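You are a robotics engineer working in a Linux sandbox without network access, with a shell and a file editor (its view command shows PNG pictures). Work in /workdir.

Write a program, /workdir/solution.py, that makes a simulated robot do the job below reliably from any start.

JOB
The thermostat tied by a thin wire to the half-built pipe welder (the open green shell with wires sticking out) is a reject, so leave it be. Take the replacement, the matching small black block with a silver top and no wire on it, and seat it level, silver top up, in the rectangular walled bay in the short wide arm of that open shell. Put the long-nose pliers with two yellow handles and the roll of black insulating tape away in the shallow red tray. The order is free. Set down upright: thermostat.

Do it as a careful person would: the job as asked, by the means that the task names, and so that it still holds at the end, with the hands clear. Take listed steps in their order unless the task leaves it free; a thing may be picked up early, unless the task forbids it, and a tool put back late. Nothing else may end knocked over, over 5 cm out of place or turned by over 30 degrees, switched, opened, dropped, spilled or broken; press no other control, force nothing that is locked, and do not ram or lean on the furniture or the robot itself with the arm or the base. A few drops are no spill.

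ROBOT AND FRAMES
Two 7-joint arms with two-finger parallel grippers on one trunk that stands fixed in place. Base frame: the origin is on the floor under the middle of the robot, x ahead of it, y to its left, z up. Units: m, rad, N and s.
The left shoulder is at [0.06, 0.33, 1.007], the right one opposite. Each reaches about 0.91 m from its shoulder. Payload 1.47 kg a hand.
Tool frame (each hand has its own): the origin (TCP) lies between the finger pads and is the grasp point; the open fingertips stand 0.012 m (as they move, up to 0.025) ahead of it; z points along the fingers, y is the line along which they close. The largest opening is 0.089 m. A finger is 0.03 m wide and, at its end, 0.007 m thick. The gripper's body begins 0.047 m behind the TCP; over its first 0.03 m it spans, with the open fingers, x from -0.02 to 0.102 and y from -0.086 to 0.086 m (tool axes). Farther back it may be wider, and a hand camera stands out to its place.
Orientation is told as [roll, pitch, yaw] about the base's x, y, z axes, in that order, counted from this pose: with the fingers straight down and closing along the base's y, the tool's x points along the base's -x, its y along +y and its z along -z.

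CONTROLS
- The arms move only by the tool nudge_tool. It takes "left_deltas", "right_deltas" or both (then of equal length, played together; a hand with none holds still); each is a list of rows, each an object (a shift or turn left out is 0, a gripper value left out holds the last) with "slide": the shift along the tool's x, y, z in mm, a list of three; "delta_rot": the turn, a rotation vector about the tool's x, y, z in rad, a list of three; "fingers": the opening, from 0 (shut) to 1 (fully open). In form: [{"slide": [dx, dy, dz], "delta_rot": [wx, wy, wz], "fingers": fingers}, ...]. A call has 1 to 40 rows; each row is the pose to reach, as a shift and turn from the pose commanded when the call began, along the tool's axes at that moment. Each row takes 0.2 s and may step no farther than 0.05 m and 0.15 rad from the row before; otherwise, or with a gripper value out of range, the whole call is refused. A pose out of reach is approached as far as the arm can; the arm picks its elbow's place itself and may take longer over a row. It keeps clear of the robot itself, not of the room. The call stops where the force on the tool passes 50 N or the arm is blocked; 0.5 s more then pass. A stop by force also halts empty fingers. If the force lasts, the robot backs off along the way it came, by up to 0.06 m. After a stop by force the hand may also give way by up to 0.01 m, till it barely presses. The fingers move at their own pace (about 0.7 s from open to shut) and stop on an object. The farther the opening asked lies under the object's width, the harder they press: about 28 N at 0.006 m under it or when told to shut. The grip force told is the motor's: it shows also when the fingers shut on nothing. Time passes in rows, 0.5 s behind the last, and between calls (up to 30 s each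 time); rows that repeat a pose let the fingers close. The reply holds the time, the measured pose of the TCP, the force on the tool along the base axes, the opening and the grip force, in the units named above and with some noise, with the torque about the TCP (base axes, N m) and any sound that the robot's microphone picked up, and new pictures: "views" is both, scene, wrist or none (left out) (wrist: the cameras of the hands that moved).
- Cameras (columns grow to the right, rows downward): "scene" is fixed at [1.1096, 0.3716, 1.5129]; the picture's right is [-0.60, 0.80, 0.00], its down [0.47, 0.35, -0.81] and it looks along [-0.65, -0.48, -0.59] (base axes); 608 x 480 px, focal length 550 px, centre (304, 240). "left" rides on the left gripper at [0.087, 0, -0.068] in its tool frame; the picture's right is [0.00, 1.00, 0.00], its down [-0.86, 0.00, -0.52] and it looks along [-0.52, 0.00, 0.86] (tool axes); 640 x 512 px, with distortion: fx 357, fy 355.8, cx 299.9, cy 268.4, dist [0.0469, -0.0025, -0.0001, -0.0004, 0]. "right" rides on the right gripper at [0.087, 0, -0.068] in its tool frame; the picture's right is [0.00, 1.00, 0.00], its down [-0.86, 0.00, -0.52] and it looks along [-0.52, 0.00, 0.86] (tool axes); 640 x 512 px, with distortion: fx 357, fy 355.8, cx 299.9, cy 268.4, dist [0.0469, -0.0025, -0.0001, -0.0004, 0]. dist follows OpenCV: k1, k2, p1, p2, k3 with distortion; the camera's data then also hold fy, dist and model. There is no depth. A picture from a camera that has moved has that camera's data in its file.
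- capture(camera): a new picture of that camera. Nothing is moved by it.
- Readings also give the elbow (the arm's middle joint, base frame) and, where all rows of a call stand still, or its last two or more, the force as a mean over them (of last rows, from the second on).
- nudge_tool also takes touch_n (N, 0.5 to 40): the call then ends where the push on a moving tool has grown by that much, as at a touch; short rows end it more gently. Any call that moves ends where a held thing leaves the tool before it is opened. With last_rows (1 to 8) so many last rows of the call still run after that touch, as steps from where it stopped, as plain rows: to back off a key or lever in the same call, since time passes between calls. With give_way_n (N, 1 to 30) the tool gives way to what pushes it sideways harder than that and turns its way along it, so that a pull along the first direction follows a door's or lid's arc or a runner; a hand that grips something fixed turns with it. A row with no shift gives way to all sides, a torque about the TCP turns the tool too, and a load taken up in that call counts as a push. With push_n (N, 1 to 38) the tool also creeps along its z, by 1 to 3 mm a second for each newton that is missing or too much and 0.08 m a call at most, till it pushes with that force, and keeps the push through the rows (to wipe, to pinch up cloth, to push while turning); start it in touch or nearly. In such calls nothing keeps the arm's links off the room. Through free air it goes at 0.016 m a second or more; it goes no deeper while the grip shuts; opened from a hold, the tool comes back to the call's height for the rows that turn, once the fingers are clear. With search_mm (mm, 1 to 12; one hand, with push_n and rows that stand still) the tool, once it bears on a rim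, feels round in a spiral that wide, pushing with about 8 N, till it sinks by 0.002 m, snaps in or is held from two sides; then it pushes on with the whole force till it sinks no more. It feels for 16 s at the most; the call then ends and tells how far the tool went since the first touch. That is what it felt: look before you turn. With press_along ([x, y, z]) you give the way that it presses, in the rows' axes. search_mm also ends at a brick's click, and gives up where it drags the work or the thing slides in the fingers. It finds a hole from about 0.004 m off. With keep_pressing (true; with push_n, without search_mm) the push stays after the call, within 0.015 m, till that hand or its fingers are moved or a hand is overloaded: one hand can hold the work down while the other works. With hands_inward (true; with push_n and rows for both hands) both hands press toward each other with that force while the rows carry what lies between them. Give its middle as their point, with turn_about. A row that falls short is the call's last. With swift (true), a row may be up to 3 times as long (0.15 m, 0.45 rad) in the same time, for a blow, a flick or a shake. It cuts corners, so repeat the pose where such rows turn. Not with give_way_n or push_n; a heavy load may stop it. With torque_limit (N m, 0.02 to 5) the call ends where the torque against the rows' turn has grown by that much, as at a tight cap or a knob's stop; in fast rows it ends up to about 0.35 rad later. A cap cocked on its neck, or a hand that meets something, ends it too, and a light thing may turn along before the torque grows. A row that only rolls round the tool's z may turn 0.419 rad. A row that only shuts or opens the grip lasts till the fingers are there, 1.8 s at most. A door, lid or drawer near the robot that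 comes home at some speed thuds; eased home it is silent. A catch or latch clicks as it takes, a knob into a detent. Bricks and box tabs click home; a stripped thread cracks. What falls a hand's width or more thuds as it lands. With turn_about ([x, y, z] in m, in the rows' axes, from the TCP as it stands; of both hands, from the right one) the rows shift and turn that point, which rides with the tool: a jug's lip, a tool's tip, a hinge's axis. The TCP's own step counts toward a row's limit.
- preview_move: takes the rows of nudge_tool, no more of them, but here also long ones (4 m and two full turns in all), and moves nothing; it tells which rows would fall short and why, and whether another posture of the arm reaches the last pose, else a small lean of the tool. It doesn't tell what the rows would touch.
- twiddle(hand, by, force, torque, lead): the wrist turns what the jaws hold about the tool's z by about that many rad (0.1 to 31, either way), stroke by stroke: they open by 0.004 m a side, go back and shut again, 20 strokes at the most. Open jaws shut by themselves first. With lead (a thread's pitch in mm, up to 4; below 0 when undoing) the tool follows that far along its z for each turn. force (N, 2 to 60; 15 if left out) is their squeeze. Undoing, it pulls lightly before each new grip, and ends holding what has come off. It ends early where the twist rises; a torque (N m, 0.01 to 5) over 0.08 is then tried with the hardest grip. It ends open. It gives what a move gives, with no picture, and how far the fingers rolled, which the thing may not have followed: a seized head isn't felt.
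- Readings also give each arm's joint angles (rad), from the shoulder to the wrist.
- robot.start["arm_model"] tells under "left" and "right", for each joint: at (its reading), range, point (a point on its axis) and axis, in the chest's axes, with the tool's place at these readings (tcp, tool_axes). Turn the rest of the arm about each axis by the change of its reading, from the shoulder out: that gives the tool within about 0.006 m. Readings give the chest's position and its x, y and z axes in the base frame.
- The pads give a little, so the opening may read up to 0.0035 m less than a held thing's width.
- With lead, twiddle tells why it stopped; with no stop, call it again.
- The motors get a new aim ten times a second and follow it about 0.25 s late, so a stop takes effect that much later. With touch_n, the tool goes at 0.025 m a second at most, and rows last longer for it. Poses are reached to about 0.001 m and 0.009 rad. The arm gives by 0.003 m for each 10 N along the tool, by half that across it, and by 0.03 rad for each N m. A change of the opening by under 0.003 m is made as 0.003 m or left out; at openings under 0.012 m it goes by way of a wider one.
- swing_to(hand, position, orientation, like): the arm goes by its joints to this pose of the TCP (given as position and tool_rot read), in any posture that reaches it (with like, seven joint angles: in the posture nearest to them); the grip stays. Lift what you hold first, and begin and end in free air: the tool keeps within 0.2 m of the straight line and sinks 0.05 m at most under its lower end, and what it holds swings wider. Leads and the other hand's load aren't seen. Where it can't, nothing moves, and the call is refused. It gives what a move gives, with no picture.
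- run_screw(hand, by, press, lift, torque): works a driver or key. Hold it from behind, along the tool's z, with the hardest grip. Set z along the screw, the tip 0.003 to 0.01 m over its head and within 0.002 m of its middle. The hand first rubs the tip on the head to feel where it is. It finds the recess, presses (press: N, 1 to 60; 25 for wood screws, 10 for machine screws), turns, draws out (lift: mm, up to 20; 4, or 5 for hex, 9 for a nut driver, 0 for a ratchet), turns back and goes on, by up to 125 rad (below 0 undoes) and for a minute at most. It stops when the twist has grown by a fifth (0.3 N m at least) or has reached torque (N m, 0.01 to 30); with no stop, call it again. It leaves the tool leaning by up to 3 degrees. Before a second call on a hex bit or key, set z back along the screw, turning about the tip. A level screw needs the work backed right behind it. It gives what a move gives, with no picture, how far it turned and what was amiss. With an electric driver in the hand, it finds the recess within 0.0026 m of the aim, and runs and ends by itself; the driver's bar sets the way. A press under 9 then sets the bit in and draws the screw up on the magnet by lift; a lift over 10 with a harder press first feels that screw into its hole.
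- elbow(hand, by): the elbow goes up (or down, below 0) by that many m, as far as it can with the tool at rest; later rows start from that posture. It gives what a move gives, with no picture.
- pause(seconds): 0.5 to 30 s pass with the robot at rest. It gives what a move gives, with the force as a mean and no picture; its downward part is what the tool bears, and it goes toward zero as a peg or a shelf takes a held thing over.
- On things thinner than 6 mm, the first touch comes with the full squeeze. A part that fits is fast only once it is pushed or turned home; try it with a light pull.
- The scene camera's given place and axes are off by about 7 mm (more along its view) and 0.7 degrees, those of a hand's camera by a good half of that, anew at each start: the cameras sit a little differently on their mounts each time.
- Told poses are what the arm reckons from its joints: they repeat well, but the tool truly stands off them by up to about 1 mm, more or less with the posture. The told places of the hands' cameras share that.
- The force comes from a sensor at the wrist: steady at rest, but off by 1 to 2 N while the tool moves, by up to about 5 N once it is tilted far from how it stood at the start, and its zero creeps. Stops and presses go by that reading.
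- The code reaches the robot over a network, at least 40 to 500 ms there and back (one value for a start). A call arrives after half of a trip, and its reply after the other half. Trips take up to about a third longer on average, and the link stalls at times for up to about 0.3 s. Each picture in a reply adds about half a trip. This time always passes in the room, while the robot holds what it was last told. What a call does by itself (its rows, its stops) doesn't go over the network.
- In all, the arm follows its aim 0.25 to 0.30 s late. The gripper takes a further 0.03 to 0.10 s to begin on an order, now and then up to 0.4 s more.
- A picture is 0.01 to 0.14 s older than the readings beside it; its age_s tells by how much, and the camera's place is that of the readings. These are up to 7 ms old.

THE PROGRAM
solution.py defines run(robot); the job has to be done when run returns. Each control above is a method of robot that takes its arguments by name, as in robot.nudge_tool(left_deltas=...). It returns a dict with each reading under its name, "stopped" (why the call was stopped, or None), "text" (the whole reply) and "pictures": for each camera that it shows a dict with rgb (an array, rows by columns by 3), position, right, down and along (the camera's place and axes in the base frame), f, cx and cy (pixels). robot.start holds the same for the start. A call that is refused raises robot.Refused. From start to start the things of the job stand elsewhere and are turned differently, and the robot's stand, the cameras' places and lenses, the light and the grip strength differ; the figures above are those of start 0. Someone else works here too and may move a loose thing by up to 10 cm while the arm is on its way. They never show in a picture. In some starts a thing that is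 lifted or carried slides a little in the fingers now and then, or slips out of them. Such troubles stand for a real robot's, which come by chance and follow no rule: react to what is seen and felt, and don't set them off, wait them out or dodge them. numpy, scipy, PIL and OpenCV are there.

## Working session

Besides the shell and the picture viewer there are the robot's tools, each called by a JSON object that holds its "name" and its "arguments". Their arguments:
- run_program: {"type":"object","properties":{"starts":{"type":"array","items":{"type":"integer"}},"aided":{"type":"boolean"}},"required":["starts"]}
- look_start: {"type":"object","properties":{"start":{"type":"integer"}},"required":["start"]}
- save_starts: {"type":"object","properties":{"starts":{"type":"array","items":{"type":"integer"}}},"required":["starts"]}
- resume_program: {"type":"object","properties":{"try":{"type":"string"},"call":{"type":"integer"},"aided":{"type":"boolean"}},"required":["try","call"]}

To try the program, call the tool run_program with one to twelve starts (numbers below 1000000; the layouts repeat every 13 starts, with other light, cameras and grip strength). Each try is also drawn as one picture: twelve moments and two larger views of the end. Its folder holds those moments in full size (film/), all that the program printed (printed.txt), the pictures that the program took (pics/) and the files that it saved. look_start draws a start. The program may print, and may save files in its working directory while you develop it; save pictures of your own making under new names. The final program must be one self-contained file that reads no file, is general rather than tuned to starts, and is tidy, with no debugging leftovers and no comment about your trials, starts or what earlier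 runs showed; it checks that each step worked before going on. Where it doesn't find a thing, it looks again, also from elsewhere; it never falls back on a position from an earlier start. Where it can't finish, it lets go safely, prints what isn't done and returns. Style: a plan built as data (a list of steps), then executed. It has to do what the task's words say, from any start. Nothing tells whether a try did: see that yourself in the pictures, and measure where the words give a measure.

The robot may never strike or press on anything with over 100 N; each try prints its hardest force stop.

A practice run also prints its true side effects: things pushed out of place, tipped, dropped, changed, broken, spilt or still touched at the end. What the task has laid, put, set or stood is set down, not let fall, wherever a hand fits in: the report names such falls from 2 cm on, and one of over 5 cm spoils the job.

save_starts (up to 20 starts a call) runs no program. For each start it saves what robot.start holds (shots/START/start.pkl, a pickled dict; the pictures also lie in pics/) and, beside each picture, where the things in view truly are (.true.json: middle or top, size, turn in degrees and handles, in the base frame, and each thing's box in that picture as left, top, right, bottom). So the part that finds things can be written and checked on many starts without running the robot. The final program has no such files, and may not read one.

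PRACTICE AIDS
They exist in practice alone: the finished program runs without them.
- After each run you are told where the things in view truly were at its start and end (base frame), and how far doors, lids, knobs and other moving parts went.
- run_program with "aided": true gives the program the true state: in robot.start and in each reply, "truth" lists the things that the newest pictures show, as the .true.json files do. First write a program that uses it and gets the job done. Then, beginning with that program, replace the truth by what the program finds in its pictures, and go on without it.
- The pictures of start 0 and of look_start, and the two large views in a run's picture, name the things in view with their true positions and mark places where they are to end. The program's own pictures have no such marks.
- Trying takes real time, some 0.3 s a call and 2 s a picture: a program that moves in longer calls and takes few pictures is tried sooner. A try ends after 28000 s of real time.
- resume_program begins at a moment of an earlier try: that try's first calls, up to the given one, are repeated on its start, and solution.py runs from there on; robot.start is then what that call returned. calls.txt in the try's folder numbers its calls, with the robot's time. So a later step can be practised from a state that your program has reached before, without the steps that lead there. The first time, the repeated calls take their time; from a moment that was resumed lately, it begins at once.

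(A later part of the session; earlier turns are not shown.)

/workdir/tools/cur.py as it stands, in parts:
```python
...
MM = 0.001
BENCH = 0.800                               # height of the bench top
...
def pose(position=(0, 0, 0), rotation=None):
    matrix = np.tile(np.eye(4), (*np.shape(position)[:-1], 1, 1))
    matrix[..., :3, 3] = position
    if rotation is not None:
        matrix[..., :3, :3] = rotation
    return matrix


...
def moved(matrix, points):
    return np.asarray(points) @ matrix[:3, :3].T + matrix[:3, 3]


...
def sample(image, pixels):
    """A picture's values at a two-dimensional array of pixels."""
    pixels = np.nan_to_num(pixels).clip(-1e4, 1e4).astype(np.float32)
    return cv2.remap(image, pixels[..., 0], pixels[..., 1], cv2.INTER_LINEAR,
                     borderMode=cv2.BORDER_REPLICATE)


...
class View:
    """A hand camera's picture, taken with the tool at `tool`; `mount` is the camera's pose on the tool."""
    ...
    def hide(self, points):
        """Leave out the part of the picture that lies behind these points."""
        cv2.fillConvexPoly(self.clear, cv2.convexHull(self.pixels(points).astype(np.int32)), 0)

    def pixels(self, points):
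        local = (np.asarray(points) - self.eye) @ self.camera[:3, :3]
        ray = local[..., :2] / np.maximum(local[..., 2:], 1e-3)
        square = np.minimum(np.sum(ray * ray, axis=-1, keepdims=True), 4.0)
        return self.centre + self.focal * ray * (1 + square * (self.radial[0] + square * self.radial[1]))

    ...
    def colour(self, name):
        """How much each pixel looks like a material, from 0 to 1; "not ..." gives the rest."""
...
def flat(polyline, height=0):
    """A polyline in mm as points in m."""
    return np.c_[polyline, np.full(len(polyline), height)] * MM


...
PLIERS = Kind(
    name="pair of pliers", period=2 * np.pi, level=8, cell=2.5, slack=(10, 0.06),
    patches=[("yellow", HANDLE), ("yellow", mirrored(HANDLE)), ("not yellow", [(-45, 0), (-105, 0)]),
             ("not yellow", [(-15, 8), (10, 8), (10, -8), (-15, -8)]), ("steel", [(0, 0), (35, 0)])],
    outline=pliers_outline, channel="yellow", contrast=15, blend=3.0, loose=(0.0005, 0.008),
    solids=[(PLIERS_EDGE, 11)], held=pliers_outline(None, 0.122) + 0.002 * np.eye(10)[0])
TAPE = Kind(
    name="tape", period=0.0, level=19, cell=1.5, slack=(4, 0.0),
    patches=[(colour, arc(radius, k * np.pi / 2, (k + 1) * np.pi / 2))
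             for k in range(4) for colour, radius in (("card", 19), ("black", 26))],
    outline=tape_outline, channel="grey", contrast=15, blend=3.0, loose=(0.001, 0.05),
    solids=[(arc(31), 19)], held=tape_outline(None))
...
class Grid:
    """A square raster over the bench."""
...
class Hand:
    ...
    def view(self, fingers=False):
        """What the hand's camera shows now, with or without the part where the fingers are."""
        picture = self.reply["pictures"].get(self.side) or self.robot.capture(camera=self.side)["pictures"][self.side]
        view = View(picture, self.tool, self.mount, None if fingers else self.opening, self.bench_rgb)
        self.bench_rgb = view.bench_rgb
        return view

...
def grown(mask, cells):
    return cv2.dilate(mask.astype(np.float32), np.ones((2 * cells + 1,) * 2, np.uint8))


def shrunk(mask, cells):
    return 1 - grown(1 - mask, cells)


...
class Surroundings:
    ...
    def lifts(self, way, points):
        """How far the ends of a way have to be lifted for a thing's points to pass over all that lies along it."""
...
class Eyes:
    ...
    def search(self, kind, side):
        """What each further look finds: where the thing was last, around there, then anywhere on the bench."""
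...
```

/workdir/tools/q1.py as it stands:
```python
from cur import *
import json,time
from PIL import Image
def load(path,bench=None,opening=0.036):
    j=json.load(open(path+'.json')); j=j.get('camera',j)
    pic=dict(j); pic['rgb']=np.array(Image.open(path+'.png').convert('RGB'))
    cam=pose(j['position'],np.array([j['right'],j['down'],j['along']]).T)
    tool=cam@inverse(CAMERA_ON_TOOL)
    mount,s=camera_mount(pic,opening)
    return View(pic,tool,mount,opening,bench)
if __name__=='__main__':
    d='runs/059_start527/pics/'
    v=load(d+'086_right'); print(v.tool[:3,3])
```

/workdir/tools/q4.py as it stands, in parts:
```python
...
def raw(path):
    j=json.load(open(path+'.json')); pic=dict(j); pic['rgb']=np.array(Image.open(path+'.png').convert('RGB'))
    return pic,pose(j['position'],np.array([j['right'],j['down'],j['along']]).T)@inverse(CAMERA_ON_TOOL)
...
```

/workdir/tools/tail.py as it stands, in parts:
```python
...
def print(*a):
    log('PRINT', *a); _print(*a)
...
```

View /workdir/view/a.png

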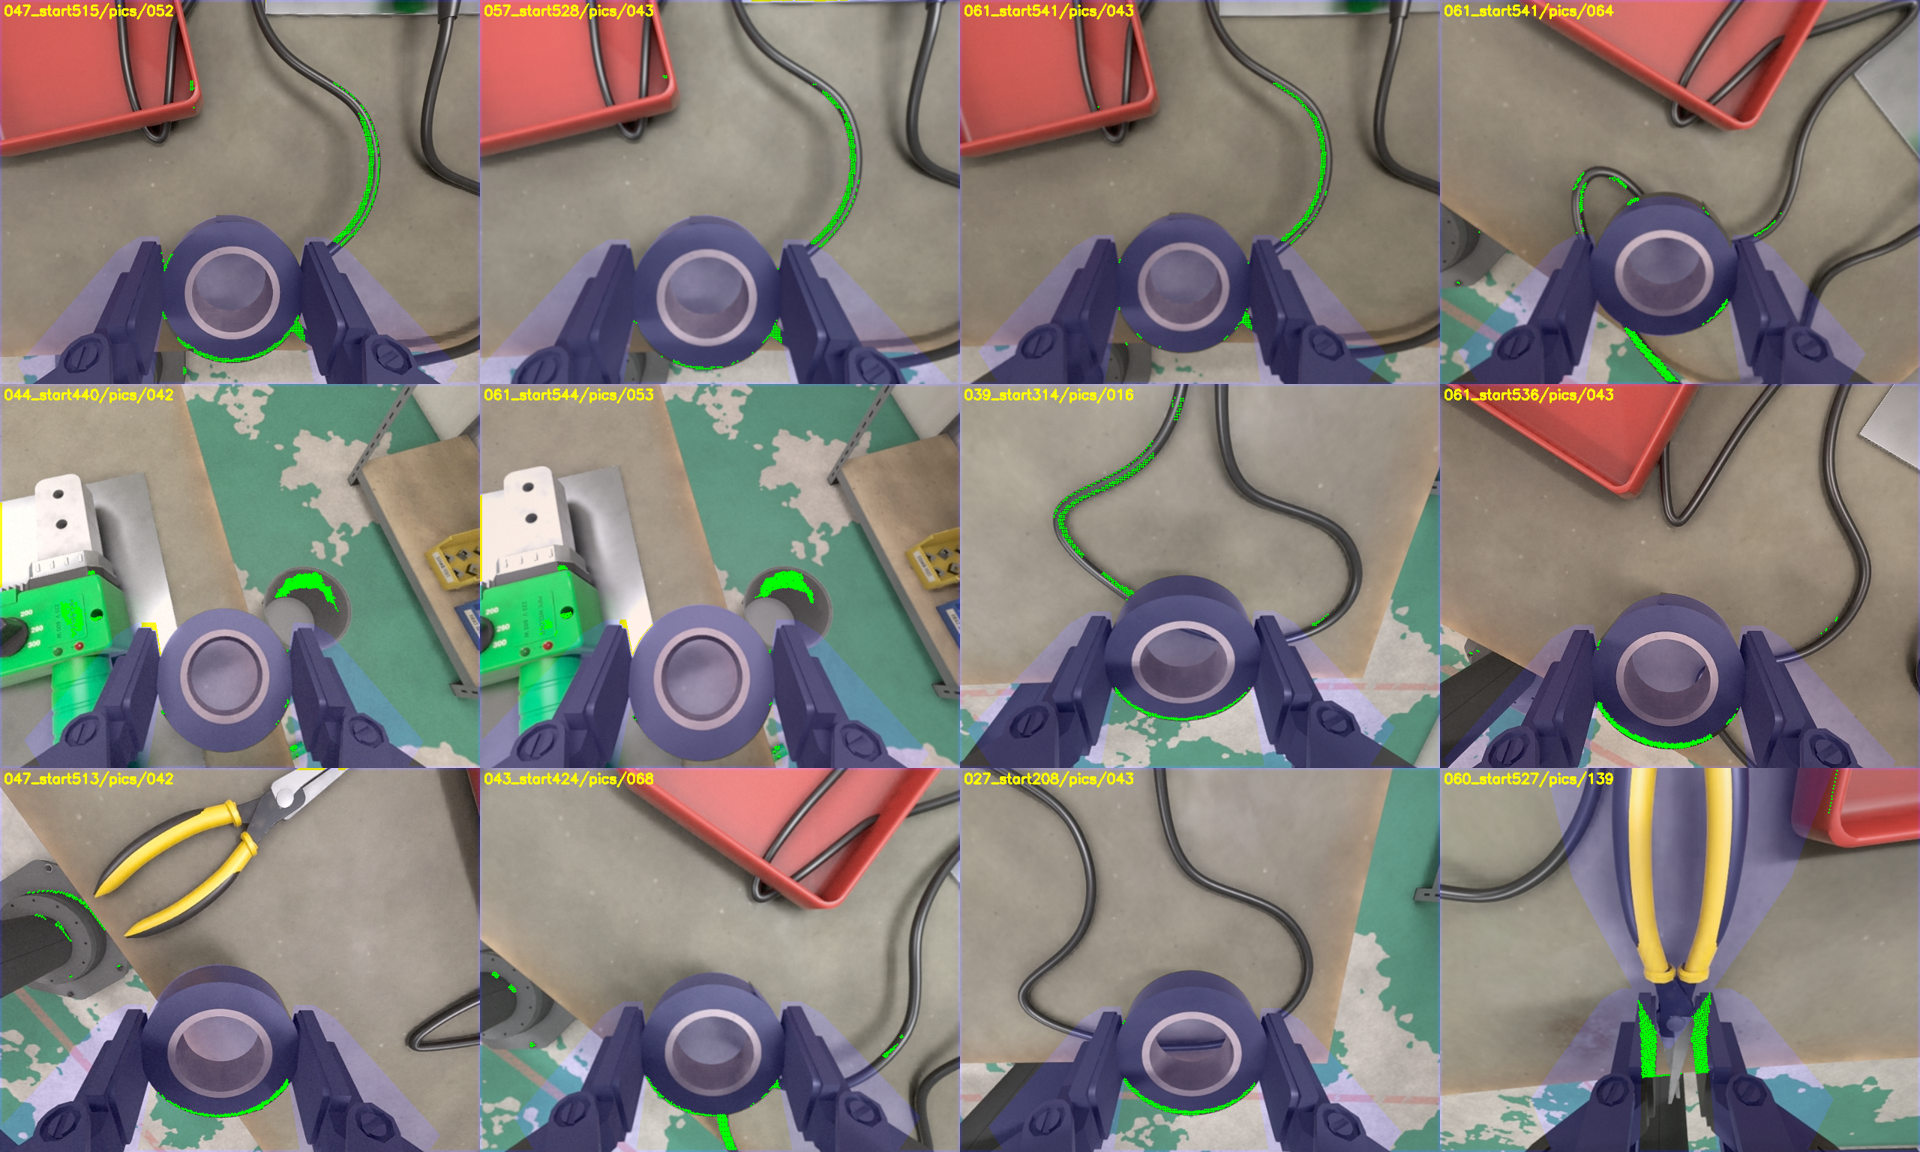

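```bash
cd /workdir && cat > tools/q5.py <<'E'
from q4 import *
def raised(before, after, where):
    points = Grid(where[:3, 3], 0.11, MM).points(BENCH + 0.003)
    (was_dark, was_clear), (dark, clear) = ([sample(image, view.pixels(points)) for image in (view.colour("dark"), view.clear)] for view in (before, after))
    dark = (dark > 0.4) * (sample(after.colour("not vivid"), after.pixels(points)) > 0.5)
    thin = dark * (1 - grown(shrunk(dark, 7), 9))
    return thin * shrunk((clear * was_clear > 0.99), 5) * shrunk(was_dark < 0.2, 3)
def two(x):
    name,a,b,mount,bench,st,where,op,oh=x; kind=TAPE if name=='tape' else PLIERS
    pa,ta=raw(a); pb,tb=raw(b); va=View(pa,ta,mount,op,bench); vb=View(pb,tb,mount,oh,bench)
    for polygon,height in kind.solids: vb.hide(moved(where,np.vstack([flat(polygon),flat(polygon,height)])))
    new=raised(va,vb,st@pose((0 if kind is TAPE else -.04,0,0)))
    n,_,stats,_=cv2.connectedComponentsWithStats(new.astype(np.uint8))
    return (int(new.sum()),int(shrunk(new,1).sum()),int(stats[1:,4].max(initial=0)),name,b[5:],int(re.search(r'start(\d+)',b)[1])%13)
if __name__=='__main__':
    r=pickle.load(open('tools/lifts.pkl','rb'))
    with Pool(4) as p: s=p.map(two,r)
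    for n in ('tape','pair of pliers'):
        t=sorted([x for x in s if x[3]==n],reverse=True)
        for x in t[:20 if n=='tape' else 6]: print(x)
        print('L8',[x[:3]+(x[4][:12],) for x in t if x[5]==8], np.median([x[0] for x in t]))
E
python tools/q5.py
```

```text
(414, 79, 288, 'tape', '047_start515/pics/052_right', 8)
(354, 69, 308, 'tape', '057_start528/pics/043_right', 8)
(332, 11, 269, 'tape', '039_start314/pics/016_right', 2)
(327, 32, 301, 'tape', '061_start541/pics/043_right', 8)
(289, 99, 188, 'tape', '061_start541/pics/064_right', 8)
(280, 46, 266, 'tape', '043_start424/pics/049_right', 8)
(236, 123, 215, 'tape', '039_start323/pics/013_right', 11)
(205, 11, 151, 'tape', '034_start311/pics/284_right', 12)
(127, 42, 93, 'tape', '043_start424/pics/068_right', 8)
(102, 20, 88, 'tape', '043_start435/pics/042_right', 6)
(82, 9, 66, 'tape', '043_start424/pics/088_right', 8)
(80, 23, 59, 'tape', '061_start544/pics/053_right', 11)
(79, 32, 70, 'tape', '044_start440/pics/042_right', 11)
(78, 12, 28, 'tape', '027_start217/pics/185_right', 9)
(72, 0, 67, 'tape', '047_start513/pics/042_right', 6)
(58, 3, 35, 'tape', '057_start531/pics/043_right', 11)
(42, 0, 42, 'tape', '057_start528/pics/064_right', 8)
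(30, 0, 5, 'tape', '027_start216/pics/042_right', 8)
(29, 4, 21, 'tape', '034_start310/pics/043_right', 11)
(28, 2, 28, 'tape', '043_start421/pics/071_right', 5)
L8 [(414, 79, 288, '047_start515'), (354, 69, 308, '057_start528'), (327, 32, 301, '061_start541'), (289, 99, 188, '061_start541'), (280, 46, 266, '043_start424'), (127, 42, 93, '043_start424'), (82, 9, 66, '043_start424'), (42, 0, 42, '057_start528'), (30, 0, 5, '027_start216'), (4, 0, 4, '043_start424'), (2, 0, 2, '044_start437'), (0, 0, 0, '061_start541'), (0, 0, 0, '057_start528'), (0, 0, 0, '047_start515')] 0.0
(813, 66, 552, 'pair of pliers', '057_start527/pics/221_right', 7)
(302, 72, 295, 'pair of pliers', '056_start1814/pics/021_right', 7)
(142, 65, 138, 'pair of pliers', '056_start1814/pics/058_right', 7)
(125, 1, 47, 'pair of pliers', '047_start514/pics/083_right', 7)
(101, 5, 44, 'pair of pliers', '027_start215/pics/091_right', 7)
(87, 45, 87, 'pair of pliers', '033_start1582/pics/045_right', 9)
L8 [(0, 0, 0, '057_start528'), (0, 0, 0, '047_start515'), (0, 0, 0, '044_start437'), (0, 0, 0, '043_start424'), (0, 0, 0, '027_start216'), (0, 0, 0, '027_start216')] 0.0
```

```bash
cd /workdir && ls && wc -l src/*.py && cat build.sh && cat src/70_job.py
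```

```text
__pycache__
build.sh
pics
runs
shots
solution.py
src
src_v1
src_v10
src_v2
src_v3
src_v4
src_v5
src_v6
src_v7
src_v8
src_v9
start0
tools
view
   96 src/10_geometry.py
  217 src/20_views.py
  289 src/30_things.py
  110 src/35_tumbled.py
   28 src/40_calibration.py
  169 src/50_hand.py
  451 src/60_planning.py
  409 src/70_job.py
 1769 total
#!/bin/sh
cd /workdir
if [ "$1" = final ]; then cat src/*.py > solution.py; else cat src/*.py tools/tail.py > solution.py; fi
python -m py_compile solution.py && wc -l solution.py


# ---------------------------------------------------------------- knowing where things are

KINDS = (SHELL, TRAY, PLIERS, TAPE, THERMOSTAT)
CLOSE_LOOKS = {THERMOSTAT: (0, 0.18), SHELL: (0, 0.20), TAPE: (0, 0.22),        # aim along the thing, distance
               PLIERS: (-0.04, 0.24), TRAY: (0, 0.27)}
WIDE_LOOKS = [("right", (0.73, -0.28), 0.52, 0.55), ("left", (0.68, 0.10), 0.45, 0.5),  # hand, aim, distance, lean
              ("right", (0.62, -0.10), 0.32, 0.3), ("right", (0.62, -0.42), 0.32, 0.3),
              ("right", (0.85, -0.45), 0.34, 0.6), ("right", (0.85, -0.12), 0.34, 0.6),
              ("left", (0.62, 0.25), 0.32, 0.3), ("left", (0.82, 0.15), 0.34, 0.55)]
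FAINT, SURE = 0.2, 0.68                     # qualities of a sighting
LIKE = 0.42                                 # how well the colours of a tumbled thing match at least
BASELINE = 0.06                             # between two pictures that show a thing in depth
WIRE_REACH = (0.06, 0.17)                   # how near to the bay and how far from it the reject can lie
WIRE = 0.18                                 # how brightly its wire shows at least


class Eyes:
    """Keeps track of the things on the bench."""

    def __init__(self, robot):
        self.hands = {side: Hand(robot, side) for side in ("left", "right")}
        self.known, self.first_seen, self.handled, self.ground = {}, {}, set(), []
        self.wide_views, self.close_views = [], []

    def hand(self, side):
        """A hand to work with; the other one gets out of the way."""
        for other in self.hands.values():
            if other.side != side:
                other.park()
        return self.hands[side]

    def nearest(self, where, side):
        """The side to look from: the given one unless the other is much nearer."""
        return min(self.hands, key=lambda near: apart(pose(self.hands[near].shoulder), where) - 0.22 * (near == side))

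    def note(self, kind, where):
        self.known[kind] = where
        self.first_seen.setdefault(kind, where)
        self.ground.append(where[:3, 3])

    def spot(self, view, kind, centre, radius, least):
        count = 8 if kind is THERMOSTAT and radius > 0.1 else 3
        found = sightings(view, kind, centre, radius, count,
                          lambda where: resting(where, {} if kind in (TRAY, SHELL) else self.known))
        return [sighting for sighting in found if sighting.quality > least]

    def may_be_reject(self, kind, where):
        return kind is THERMOSTAT and (
            SHELL not in self.known or WIRE_REACH[0] < apart(where, self.known[SHELL]) < WIRE_REACH[1])

    def wide_look(self, side, aim, distance, lean):
        return self.hand(side).look(np.array([*aim, BENCH]), distance, lean)

    def survey(self):
        for look in WIDE_LOOKS[:2]:
            self.wide_views.append(self.wide_look(*look))
            for kind in (kind for kind in KINDS if kind not in self.known):
                for sighting in self.spot(self.wide_views[-1], kind, look[1], 0.36, SURE):
                    if kind not in self.known and not self.may_be_reject(kind, sighting.pose):
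                        self.note(kind, sighting.pose)

    def candidates(self, view, kind, centre, radius):
        found = self.spot(view, kind, centre, radius, FAINT)
        found.sort(key=lambda sighting: 0.2 * self.may_be_reject(kind, sighting.pose) - sighting.quality)
        return [sighting.pose for sighting in found[:3]]

    def inspect(self, kind, hint, side):
        """The thing's pose if a close look shows it at the hint; where it may lie aslant, two looks."""
        hand, (along, distance) = self.hand(self.nearest(hint, side)), CLOSE_LOOKS[kind]
        view = hand.look(moved(on_bench(hint), (along, 0, 0.015)), distance)
        self.close_views = self.close_views[-2:] + [view]
        best = next(iter(self.spot(view, kind, hint[:2, 3], 0.03, FAINT)), None)
        if best is None or self.may_be_reject(kind, best.pose) and wire_strength(view, best.pose) > WIRE:
            return None
        if best.quality > SURE and kind not in self.handled:
            return best.pose
        across = (best.pose if kind is PLIERS else hand.tool)[:3, 1]
        where, support = fit_aslant([view, hand.look_aside(BASELINE * across)], kind, best.pose)
        lie = inverse(resting(where, self.known)) @ where
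        if best.quality > SURE and abs(lie[2, 3]) < 0.003 and tilt(lie) < 0.08:
            return best.pose
        return where if support > SURE else None

    def chances(self, near, radius):
        """A grid, and how likely a thing that fell near a point is to lie at each cell."""
        grid = Grid(near, radius, 0.002)
        spots = grid.points(BENCH)
        chance = ramp(np.linalg.norm(spots[..., :2] - near[:2], axis=-1), 1.35 * radius, 0)
        chance *= spots[..., 0] > min(point[0] for point in self.ground) - 0.05        # nearer by, the bench ends
        if SHELL in self.known:
            chance *= 1 - grid.drawn(moved(self.known[SHELL], flat(HEATER)))
        return grid, chance.astype(np.float32)

    def inspect_tumbled(self, kind, near, side):
        """The thing's pose if looks from three sides show it near a point, in whatever attitude."""
        hand, target = self.hand(self.nearest(pose(near), side)), np.r_[near[:2], BENCH + 0.015]
        distance = CLOSE_LOOKS[kind][1] + 0.02
        views = [hand.look(target, distance, lean=0.7), hand.look(target, distance)]
        views.append(hand.look_aside(BASELINE * hand.tool[:3, 1]))
        self.close_views = views
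        where, match = fit_tumbled(views, kind, *self.chances(near, 0.15))
        wired = self.may_be_reject(kind, where) and tilt(where) < SLANTED and wire_strength(views[1], where) > WIRE
        return where if match > LIKE and not wired else None

    def search(self, kind, side):
        """What each further look finds: where the thing was last, around there, then anywhere on the bench."""
        def inspected(hints):
            for hint in hints:
                if all(apart(hint, other) > 0.015 for other in tried):
                    tried.append(hint)
                    yield self.inspect(kind, hint, side)

        tried = []
        if kind in self.known:
            last = self.known[kind]
            yield from inspected([last])
            yield from inspected(self.candidates(self.close_views[-1], kind, last[:2, 3], 0.13)[:1])
            view = self.wide_look(self.nearest(last, side), last[:2, 3], 0.34, 0.3)
            yield from inspected(self.candidates(view, kind, last[:2, 3], 0.2))
            if kind in self.handled:
                middle = moved(last, skin_points(kind)).mean(axis=0)
                yield self.inspect_tumbled(kind, middle, side)
                rolled = fit_tumbled([view], kind, *self.chances(middle, 0.3))[0]
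                yield self.inspect_tumbled(kind, moved(rolled, skin_points(kind)).mean(axis=0), side)
        for look in sorted(WIDE_LOOKS, key=lambda look: look[0] != side):
            yield from inspected(self.candidates(self.wide_look(*look), kind, look[1], 0.25))

    def locate(self, kind, side):
        """Find a thing with a close look, and bring its neighbours in that picture up to date."""
        where = next((where for where in self.search(kind, side) if where is not None), None)
        if where is None:
            raise Trouble(f"the {kind.name} is nowhere to be seen")
        self.note(kind, where)
        for other, last in self.known.items():
            if other not in (kind, SHELL) and apart(last, where) < 0.17:
                for sighting in self.spot(self.close_views[-1], other, last[:2, 3], 0.025, 0.8)[:1]:
                    self.known[other] = sighting.pose


# ---------------------------------------------------------------- moving things

TOUCH = 4.0                                 # N
STEADY = (4, 0.08)                          # how far a thing just seen may seem to have moved: mm, rad
SLIDING, RETAKES = 0.005, 2                 # a thing that slid this far in the lift is taken anew, so often at most


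class Job(Eyes):

    def __init__(self, robot):
        super().__init__(robot)
        self.moves, self.misses, self.retaken = 0, {kind: [] for kind in KINDS}, []

    def choose(self, kind, goal, hand):
        """The transfer that takes a thing to its goal or, where there is none, a move that makes way for it."""
        where = self.known[kind]
        room = Surroundings(self.known, kind, goal.kind, self.wide_views + self.close_views, self.misses[kind])
        if kind is TRAY:
            return best_slide(hand, room, where, self.first_seen[kind])
        misses = len(self.misses[kind]) % 4         # after two misses a pinch is tried, after three a drag
        if tilt(where) < SLANTED and misses < 2:
            plan = best_transfer(hand, room, kind, alike(kind, where), GRASPS[kind], goal, self.known)
            if plan:
                return plan
        grasps = goal.fitting_grasps(hand, room, kind, self.known)
        if not grasps and kind is PLIERS and TAPE in self.known and goal.holds(TAPE, self.known):
            others = {other: at for other, at in self.known.items() if other is not TAPE}
            if goal.fitting_grasps(hand, Surroundings(others, kind, goal.kind, [], []), kind, others):
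                self.locate(TAPE, hand.side)
                return self.choose(TAPE, goal, hand)
        if not grasps:
            raise Trouble(f"there is no room for the {kind.name} in the {goal.kind.name}")
        options, bench = pinches(kind, self.known), Bench(hand, grasps, self.ground, turning=True)
        plan = cheapest(best_transfer(helper, room, kind, where[None], options, bench, self.known)
                        for helper in self.hands.values())
        if not plan or misses == 3:
            plan = best_drag(hand, room, kind, Bench(hand, grasps, self.ground, turning=False), self.known) or plan
        if not plan:
            raise Trouble(f"there is no way to move the {kind.name}")
        return plan

    def drag(self, plan):
        hand = self.hand(plan.hand.side)
        self.handled.add(plan.kind)
        hand.travel(shifted(plan.tool, 0.015 * UP), opening=NEARLY_SHUT)
        if not hand.move(shifted(plan.tool, -0.012 * UP), pace=0.0015, touch=TOUCH / 2):
            self.misses[plan.kind].append(plan.tool)
            raise Trouble(f"the fingers did not meet the {plan.kind.name}")
        hand.drag(plan.shift, TOUCH)
        self.known[plan.kind] = shifted(self.known[plan.kind], plan.shift)
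        self.misses[plan.kind].clear()

    def slide(self, plan):
        hand = self.hand(plan.hand.side)
        hand.travel(shifted(plan.tool, 0.035 * UP), opening=plan.opening)
        hand.move(plan.tool, pace=0.005, touch=TOUCH)
        tool = hand.aim
        if tool[2, 3] > plan.tool[2, 3] + 0.006:
            self.misses[TRAY].append(plan.tool)
            raise Trouble("the fingers met something at the tray's wall")
        try:
            hand.grip(0.0)
            hand.move(plan.shift @ tool, pace=0.004, touch=3 * TOUCH)
        finally:
            self.known[TRAY] = hand.tool @ inverse(tool) @ self.known[TRAY]
            hand.grip(plan.opening)
        hand.wait_for_rest()

    def pick(self, plan):
        hand, option, name = self.hand(plan.hand.side), plan.grasp, plan.kind.name
        tool = plan.start @ option.tool
        hand.travel(shifted(tool, 0.03 * UP - 0.025 * tool[:3, 2]), opening=option.opening, picture=True)
        if tilt(plan.start) < SLANTED:
            where, support = fit_thing(hand.view(), plan.kind, plan.start, STEADY, least=0.4)
            if support < 0.5 or apart(where, plan.start) > 0.004:
                raise Trouble(f"the {name} is no longer where it was")
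            plan.start, tool = where, where @ option.tool
        way_down = unit(tool[2, 1] * tool[:3, 1] - UP)      # in the plane of the pads
        self.handled.add(plan.kind)
        hand.move(shifted(tool, -0.03 * way_down), pace=0.015)
        met = hand.move(tool, pace=0.005, touch=TOUCH)
        if option.grounded and not met:
            hand.move(shifted(tool, 0.009 * way_down), pace=0.0015, touch=TOUCH)
        if hand.tool[2, 3] > tool[2, 3] + 0.003:
            self.misses[plan.kind].append(tool)
            raise Trouble(f"the fingers met something beside the {name}")
        if option.grounded:
            hand.narrow(option.squeezed)
        hand.grip(0.0)
        if not option.fits(hand.opening):
            self.misses[plan.kind].append(tool)
            raise Trouble(f"the fingers did not close on the {name}")
        plan.held = inverse(option.tool)
        plan.held[::2, 3] = (inverse(hand.tool) @ plan.start)[::2, 3]
        self.misses[plan.kind].clear()

    @staticmethod
    def check_grip(plan):
        """See how the thing sits in the fingers now. Gives the picture with the thing left out."""
        view = plan.hand.view(fingers=True)
        where, support = fit_held(view, plan.kind, view.tool @ plan.held, plan.grasp.pads)
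        if support < 0.4 or not plan.hand.holding:
            plan.held = inverse(view.tool) @ shifted(view.tool @ plan.held, -0.008 * UP)
            raise Trouble(f"the {plan.kind.name} has slipped in the fingers")
        plan.held = inverse(view.tool) @ where
        view.hide_fingers(plan.hand.opening)
        for polygon, height in plan.kind.solids:
            view.hide(moved(where, np.vstack([flat(polygon), flat(polygon, height)])))
        return view

    def check_place(self, plan, view):
        """See that the receiving thing is still there. Gives the nearest place at which the present grip fits in."""
        kind, hand, room = plan.goal.kind, plan.hand, plan.room
        places = poses_around(plan.place, (plan.goal.leeway, plan.goal.leeway, 0), MM)
        tools = places @ inverse(plan.held)
        fits = (np.isfinite(hand.strain(tools)) & (room.gaps(room.solids, tools, gripper_points(hand.opening)) > 0)
                & (room.gaps(room.solids, places, BODIES[plan.kind]) > 0))
        if not fits.any():
            raise Trouble(f"the {plan.kind.name} does not fit in as it sits in the fingers")
        where, support = fit_thing(view, kind, self.known[kind], STEADY, least=0.1)
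        if support < 0.5 or apart(where, self.known[kind]) > 0.005:
            raise Trouble(f"the {kind.name} is no longer where it was")
        return where @ inverse(self.known[kind]) @ min(places[fits], key=lambda place: apart(place, plan.place))

    def lift(self, plan, target):
        """Lift the thing just over what lies between it and `target`. Gives its poses up here and over there."""
        hand, grip = plan.hand, inverse(plan.held)
        way = hand.between(hand.aim, target @ grip, np.linspace(0, 1, 60), hand.roll) @ plan.held
        here, there = plan.room.lifts(way, np.vstack([BODIES[plan.kind], skin_points(plan.kind)[::3]]))
        hand.move(shifted(hand.aim, here * UP), pace=0.008, picture=True)
        return np.array([shifted(way[0], here * UP), shifted(target, there * UP)])

    @staticmethod
    def set_down(plan, place, way):
        """Lower the thing along `way` and on to its place, until something touches."""
        hand, grip = plan.hand, inverse(plan.held)
        if not hand.move(*[where @ grip for where in way], pace=0.004, touch=TOUCH + 2):
            hand.move(shifted(place, -plan.goal.feel * UP) @ grip, pace=0.0015, touch=TOUCH)

    @staticmethod
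    def arrived(plan, place):
        """Whether the thing is down, or the fingertips are."""
        tool = inverse(place) @ plan.hand.tool
        tips = moved(tool, gripper_points(plan.hand.opening))[:, 2].min()
        return min((tool @ plan.held)[2, 3], tips) < plan.goal.early

    def feel_grip(self, plan, gauge):
        """Touch the thing down at `gauge` and learn from that how low it hangs. Gives whether it got there."""
        self.set_down(plan, gauge, [shifted(gauge, 0.004 * UP)])
        where = plan.hand.tool @ plan.held
        error = where[2, 3] - gauge[2, 3]
        if error < plan.goal.feel:
            plan.held = inverse(plan.hand.tool) @ shifted(where, -error * UP)
        return error < plan.goal.feel

    def to_bench(self, plan, place):
        plan.hand.move(self.lift(plan, place)[1] @ inverse(plan.held), pace=0.012)
        self.set_down(plan, place, [shifted(place, 0.008 * UP)])

    def to_goal(self, plan):
        for aside in (0, 0.0015, -0.0015):
            way, before = self.lift(plan, plan.goal.way_in(plan.place, self.known)[0]), plan.held
            self.check_grip(plan)
            if not aside and -difference(before, plan.held)[2] > SLIDING and self.retaken.count(plan.kind) < RETAKES:
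                self.retaken.append(plan.kind)
                raise Trouble(f"the {plan.kind.name} is sliding out of the fingers")
            plan.hand.move(*way @ inverse(plan.held), pace=0.02, picture=True)
            place = self.check_place(plan, self.check_grip(plan)) @ pose((0, aside, 0))
            gauge = plan.goal.gauge(place, self.known)
            if gauge is None or self.feel_grip(plan, gauge):
                self.set_down(plan, place, plan.goal.way_in(place, self.known)[1:])
            if gauge is None and not self.arrived(plan, place):
                self.check_grip(plan)
            if self.arrived(plan, place):
                return
        raise Trouble(f"the {plan.kind.name} does not go down into its place")

    def put_back(self, plan):
        """Take the thing back to where it lay or, if the arm is kept from that, straight down."""
        try:
            self.to_bench(plan, plan.start)
        except Trouble:
            if plan.hand.holding:
                plan.hand.move(shifted(plan.hand.aim, -0.07 * UP), pace=0.003, touch=TOUCH)

    def let_go(self, plan):
        hand = plan.hand
        if plan.held is not None:
            self.known[plan.kind] = hand.tool @ plan.held
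        if hand.holding:
            hand.grip(max(hand.opening, plan.grasp.width, 0.01) + RELEASE)

    def transfer(self, plan):
        """Carry out a transfer; after trouble on the way the thing goes back to where it lay."""
        try:
            self.pick(plan)
            if plan.goal.kind:
                self.to_goal(plan)
            else:
                self.to_bench(plan, plan.place)
        except Trouble:
            if plan.held is not None and plan.hand.holding:
                self.put_back(plan)
            raise
        finally:
            self.let_go(plan)
        if plan.goal.kind is TRAY:          # the fingers keep a tray that rocks on a cord from sliding off
            plan.hand.wait_for_rest()

    def attempt(self, step, tries):
        """Look, and act on what is seen, until the step is seen to be done. Gives whether it is."""
        for left in range(tries, -1, -1):
            try:
                for kind in dict.fromkeys((step.goal.kind, step.thing)):
                    self.locate(kind, step.side)
                done = step.goal.holds(step.thing, self.known)
                if done or not left:
                    return done
                plan = self.choose(step.thing, step.goal, self.hands[step.side])
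            except Trouble as trouble:
                print(f"{step.text}: {trouble}")
                return False
            self.moves += 1
            try:
                {Transfer: self.transfer, Drag: self.drag, Slide: self.slide}[type(plan)](plan)
            except Trouble as trouble:
                print(f"{step.text}: {trouble}; looking again")


# ---------------------------------------------------------------- the plan

@dataclass
class Step:
    text: str
    thing: Kind
    goal: Goal
    side: str


def make_plan(first_seen):
    return [
        Step("seat the spare thermostat in the shell's bay", THERMOSTAT, Bay(), "left"),
        Step("put the insulating tape in the red tray", TAPE, Tray(), "right"),
        Step("put the long-nose pliers in the red tray", PLIERS, Tray(), "right"),
        Step("leave the red tray where it stood", TRAY, Home(first_seen), "right"),
    ]


TRIES = (8, 6, 4, 0)                        # for each step, in each round through the plan; the last round only looks


def run(robot):
    """Go through the plan until a whole round finds nothing more to move, then clear the hands."""
    job = Job(robot)
    undone = plan = make_plan(job.first_seen)
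    try:
        job.survey()
        for tries in TRIES:
            moves = job.moves
            undone = [step for step in plan if not job.attempt(step, tries)]
            if job.moves == moves and not undone:
                break
        for hand in job.hands.values():
            hand.park()
    except Trouble as trouble:
        print("stopped:", trouble)
    for step in plan:
        print("NOT DONE:" if step in undone else "done:", step.text)
```

```bash
cd /workdir && cat src/50_hand.py && cat tools/q5.py
```

```text
# ---------------------------------------------------------------- moving a hand

FINGERS_DOWN = np.diag([1.0, -1.0, -1.0])
WRIST_BACK, WRIST_OFFSET, LONGEST_STRETCH = 0.247, 0.076, 0.638
SAFE_HEIGHT = BENCH + 0.10                  # an empty hand travels with its TCP this high or higher
STIRRING, PATIENCE = 0.001, 20              # share of a picture that changes when things move; looks to wait for
SIGHT = np.array([-np.sin(0.3), 0, np.cos(0.3)])        # a ray of the hand camera well clear of the fingers


def tool_rotation(facing, lean=0.0):
    """Fingers down with the camera on the `facing` side, then swung toward that side by `lean`."""
    return turn(facing * UP) @ FINGERS_DOWN @ turn((0, lean, 0))


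def facing_and_lean(rotation):
    """Splits a tool's turn into the side its camera is on and a tilt about a level axis."""
    axis = np.cross(-UP, rotation[:, 2])
    lean = unit(axis) * np.arctan2(np.linalg.norm(axis), -rotation[2, 2])
    return heading(turn(-lean) @ rotation), lean


class Hand:
    def __init__(self, robot, side):
        self.robot, self.side, self.sign = robot, side, 1 if side == "left" else -1
        self.shoulder = np.array([0.06, 0.33 * self.sign, 1.007])
        self.rest = pose((0.40, 0.45 * self.sign, 1.08), tool_rotation(0.0))
        self.mount, self.mount_support, self.bench_rgb = CAMERA_ON_TOOL, 0.0, None
        self.read(robot.start)
        self.aim = self.tool

    def read(self, reply):
        rotation = Rotation.from_euler("xyz", reply[f"{self.side}_tool_rot"]).as_matrix() @ np.diag([-1, 1, -1])
        self.tool = pose(reply[f"{self.side}_position"], rotation)
        self.opening = reply[f"{self.side}_gripper_width"]
        self.holding = reply[f"{self.side}_gripper_force"] > 5 and self.opening > 0.003
        self.roll = self.sign * reply[f"{self.side}_joint angles"][6]
        self.reply = reply

    def nudge(self, rows, **options):
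        try:
            self.read(self.robot.nudge_tool(**{f"{self.side}_deltas": rows}, **options))
        except self.robot.Refused as refusal:
            raise Trouble(f"the {self.side} arm refused: {refusal}") from refusal

    def azimuth(self, point):
        return np.arctan2(point[1] - self.shoulder[1], point[0] - self.shoulder[0])

    def strain(self, tools):
        """The cost of reaching these tool poses: infinite past the arm's length or the wrist's stop."""
        back = np.einsum("...ji,...j->...i", tools[..., :3, :3], self.shoulder - tools[..., :3, 3])
        stretch = np.hypot(back[..., 2] + WRIST_BACK, np.hypot(back[..., 0], back[..., 1]) - WRIST_OFFSET)
        roll = np.abs(np.arctan2(back[..., 1], -back[..., 0]))
        cost = 2 * ramp(stretch, 0.60, LONGEST_STRETCH) + 0.1 * roll ** 2
        return np.where((stretch < LONGEST_STRETCH) & (roll < 2.35), cost, np.inf)

    def between(self, start, goal, shares, roll=0.0):
        """Poses on the way from start to goal, turning the way round that the wrist allows."""
        ends = []
        for tool, near in ((start, roll), (goal, 0.0)):
            facing, lean = facing_and_lean(tool[:3, :3])
            middle = self.azimuth(tool[:3, 3]) + near
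            ends.append(np.r_[tool[:3, 3], middle + wrapped(facing - middle), lean])
        return np.array([pose(point[:3], turn(point[4:]) @ tool_rotation(point[3]))
                         for point in ends[0] + np.outer(shares, ends[1] - ends[0])])

    def rows(self, start, goal, pace, roll):
        """Poses of evenly spaced rows, at most `pace` apart and turning no faster than fits that."""
        step = difference(*self.between(start, goal, (0, 0.01), roll))
        swing = min(0.13, 0.02 + 4 * pace)
        count = int(100 * max(np.linalg.norm(step[:3]) / pace, np.linalg.norm(step[3:]) / swing)) + 1
        return list(self.between(start, goal, np.arange(1, count + 1) / count, roll))

    def move(self, *goals, pace=0.04, opening=None, touch=None, picture=False):
        """Go through the goals in straight lines. With `touch` (N), gives whether it met something."""
        path = self.rows(self.aim, goals[0], pace, self.roll)
        for start, goal in zip(goals, goals[1:]):
            path += self.rows(start, goal, pace, 0.0)
        path += path[-1:] if picture else []
        while path:
            part, path = path[:40], path[40:]
            steps = [difference(self.aim, tool) for tool in part]
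            rows = [{"slide": (step[:3] / MM).tolist(), "delta_rot": step[3:].tolist()} for step in steps]
            if opening is not None:
                rows[0]["fingers"] = min(opening / FULL_OPENING, 1.0)
            options = {"touch_n": touch} if touch else {}
            if picture and not path:
                options["views"] = "wrist"
            self.nudge(rows, **options)
            miss, stopped = difference(part[-1], self.tool), self.reply["stopped"]
            self.aim = self.tool
            if stopped and touch and "force" in stopped:
                return True
            if stopped or np.linalg.norm(miss[:3]) > 0.006:
                raise Trouble(f"the {self.side} arm {stopped or 'did not get there'}")
            self.aim = nudged(part[-1], 0.35 * miss)        # readings scatter around the pose commanded
        return False

    def grip(self, opening):
        self.nudge([{"fingers": min(opening / FULL_OPENING, 1.0)}])
        if self.reply["stopped"]:
            self.aim = self.tool

    def narrow(self, opening):
        """Close nearly to this opening in small steps, drawing back by as much as the fingertips advance."""
        widths = np.linspace(self.opening, opening, max(int((self.opening - opening) / 0.0035), 1) + 1)
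        slides = np.outer(fingertip(self.opening) - fingertip(widths[1:]), UP)
        self.nudge([{"slide": (slide / MM).tolist(), "fingers": width / FULL_OPENING}
                    for slide, width in zip(slides, widths)])
        self.aim = self.tool if self.reply["stopped"] else self.aim @ pose(slides[-1])

    def drag(self, shift, force):
        """Keep pressing on what lies under the fingertips, and draw it along."""
        slides = np.outer(np.linspace(0, 1, 24), shift @ self.aim[:3, :3] / MM)
        self.nudge([{"slide": slide.tolist()} for slide in slides], push_n=force,
                   press_along=(-self.aim[2, :3]).tolist())
        self.aim = self.tool

    def rise(self):
        """Take the hand straight up from among the things."""
        if self.aim[2, 3] < SAFE_HEIGHT - 0.02:
            self.move(shifted(self.aim, (SAFE_HEIGHT - 0.015 - self.aim[2, 3]) * UP), pace=0.015)

    def travel(self, goal, **options):
        """Take the empty hand up, across and down to a pose."""
        self.rise()
        drop = min(SAFE_HEIGHT, self.aim[2, 3]) - goal[2, 3]
        self.move(*([shifted(goal, drop * UP)] if drop > 0 else []), goal, **options)

    def park(self):
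        if apart(self.aim, self.rest) > 0.02:
            self.travel(self.rest)

    def view(self, fingers=False):
        """What the hand's camera shows now, with or without the part where the fingers are."""
        picture = self.reply["pictures"].get(self.side) or self.robot.capture(camera=self.side)["pictures"][self.side]
        view = View(picture, self.tool, self.mount, None if fingers else self.opening, self.bench_rgb)
        self.bench_rgb = view.bench_rgb
        return view

    def wait_for_rest(self):
        """Hold still until nothing moves in the camera's picture, or patience ends."""
        view = self.view()
        for _ in range(PATIENCE):
            self.read(self.robot.pause(seconds=4))
            view, earlier = self.view(), view
            if view.change(earlier) < STIRRING:
                break

    def look(self, target, distance, lean=0.28):
        """Look at a point from about that far, as nearly and as steeply from above as the arm allows."""
        facing = self.azimuth(target)
        for short, farther, more in product(np.arange(0, 1, 0.1), (0, 0.08, 0.2), np.arange(0, 0.6, 0.06)):
            rotation, aim = tool_rotation(facing, lean + more), target - short * bearing(facing)
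            tool = pose(aim - rotation @ (CAMERA_ON_TOOL[:3, 3] + (distance + farther) * SIGHT), rotation)
            if self.strain(tool) < 1.0:
                break
        self.travel(tool, opening=0.036, picture=True)
        if self.mount_support < 0.75:
            mount, support = camera_mount(self.reply["pictures"][self.side], self.opening)
            if support > max(0.55, self.mount_support):
                self.mount, self.mount_support = mount, support
        return self.view()

    def look_aside(self, shift):
        """Look again after a shift to that side or the opposite one, whichever is nearer to the shoulder."""
        self.move(shifted(self.aim, np.copysign(1, shift @ (self.shoulder - self.aim[:3, 3])) * shift), picture=True)
        return self.view()
from q4 import *
def raised(before, after, where):
    points = Grid(where[:3, 3], 0.11, MM).points(BENCH + 0.003)
    (was_dark, was_clear), (dark, clear) = ([sample(image, view.pixels(points)) for image in (view.colour("dark"), view.clear)] for view in (before, after))
    dark = (dark > 0.4) * (sample(after.colour("not vivid"), after.pixels(points)) > 0.5)
    thin = dark * (1 - grown(shrunk(dark, 7), 9))
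    return thin * shrunk((clear * was_clear > 0.99), 5) * shrunk(was_dark < 0.2, 3)
def two(x):
    name,a,b,mount,bench,st,where,op,oh=x; kind=TAPE if name=='tape' else PLIERS
    pa,ta=raw(a); pb,tb=raw(b); va=View(pa,ta,mount,op,bench); vb=View(pb,tb,mount,oh,bench)
    for polygon,height in kind.solids: vb.hide(moved(where,np.vstack([flat(polygon),flat(polygon,height)])))
    new=raised(va,vb,st@pose((0 if kind is TAPE else -.04,0,0)))
    n,_,stats,_=cv2.connectedComponentsWithStats(new.astype(np.uint8))
    return (int(new.sum()),int(shrunk(new,1).sum()),int(stats[1:,4].max(initial=0)),name,b[5:],int(re.search(r'start(\d+)',b)[1])%13)
if __name__=='__main__':
    r=pickle.load(open('tools/lifts.pkl','rb'))
    with Pool(4) as p: s=p.map(two,r)
    for n in ('tape','pair of pliers'):
        t=sorted([x for x in s if x[3]==n],reverse=True)
        for x in t[:20 if n=='tape' else 6]: print(x)
        print('L8',[x[:3]+(x[4][:12],) for x in t if x[5]==8], np.median([x[0] for x in t]))
```

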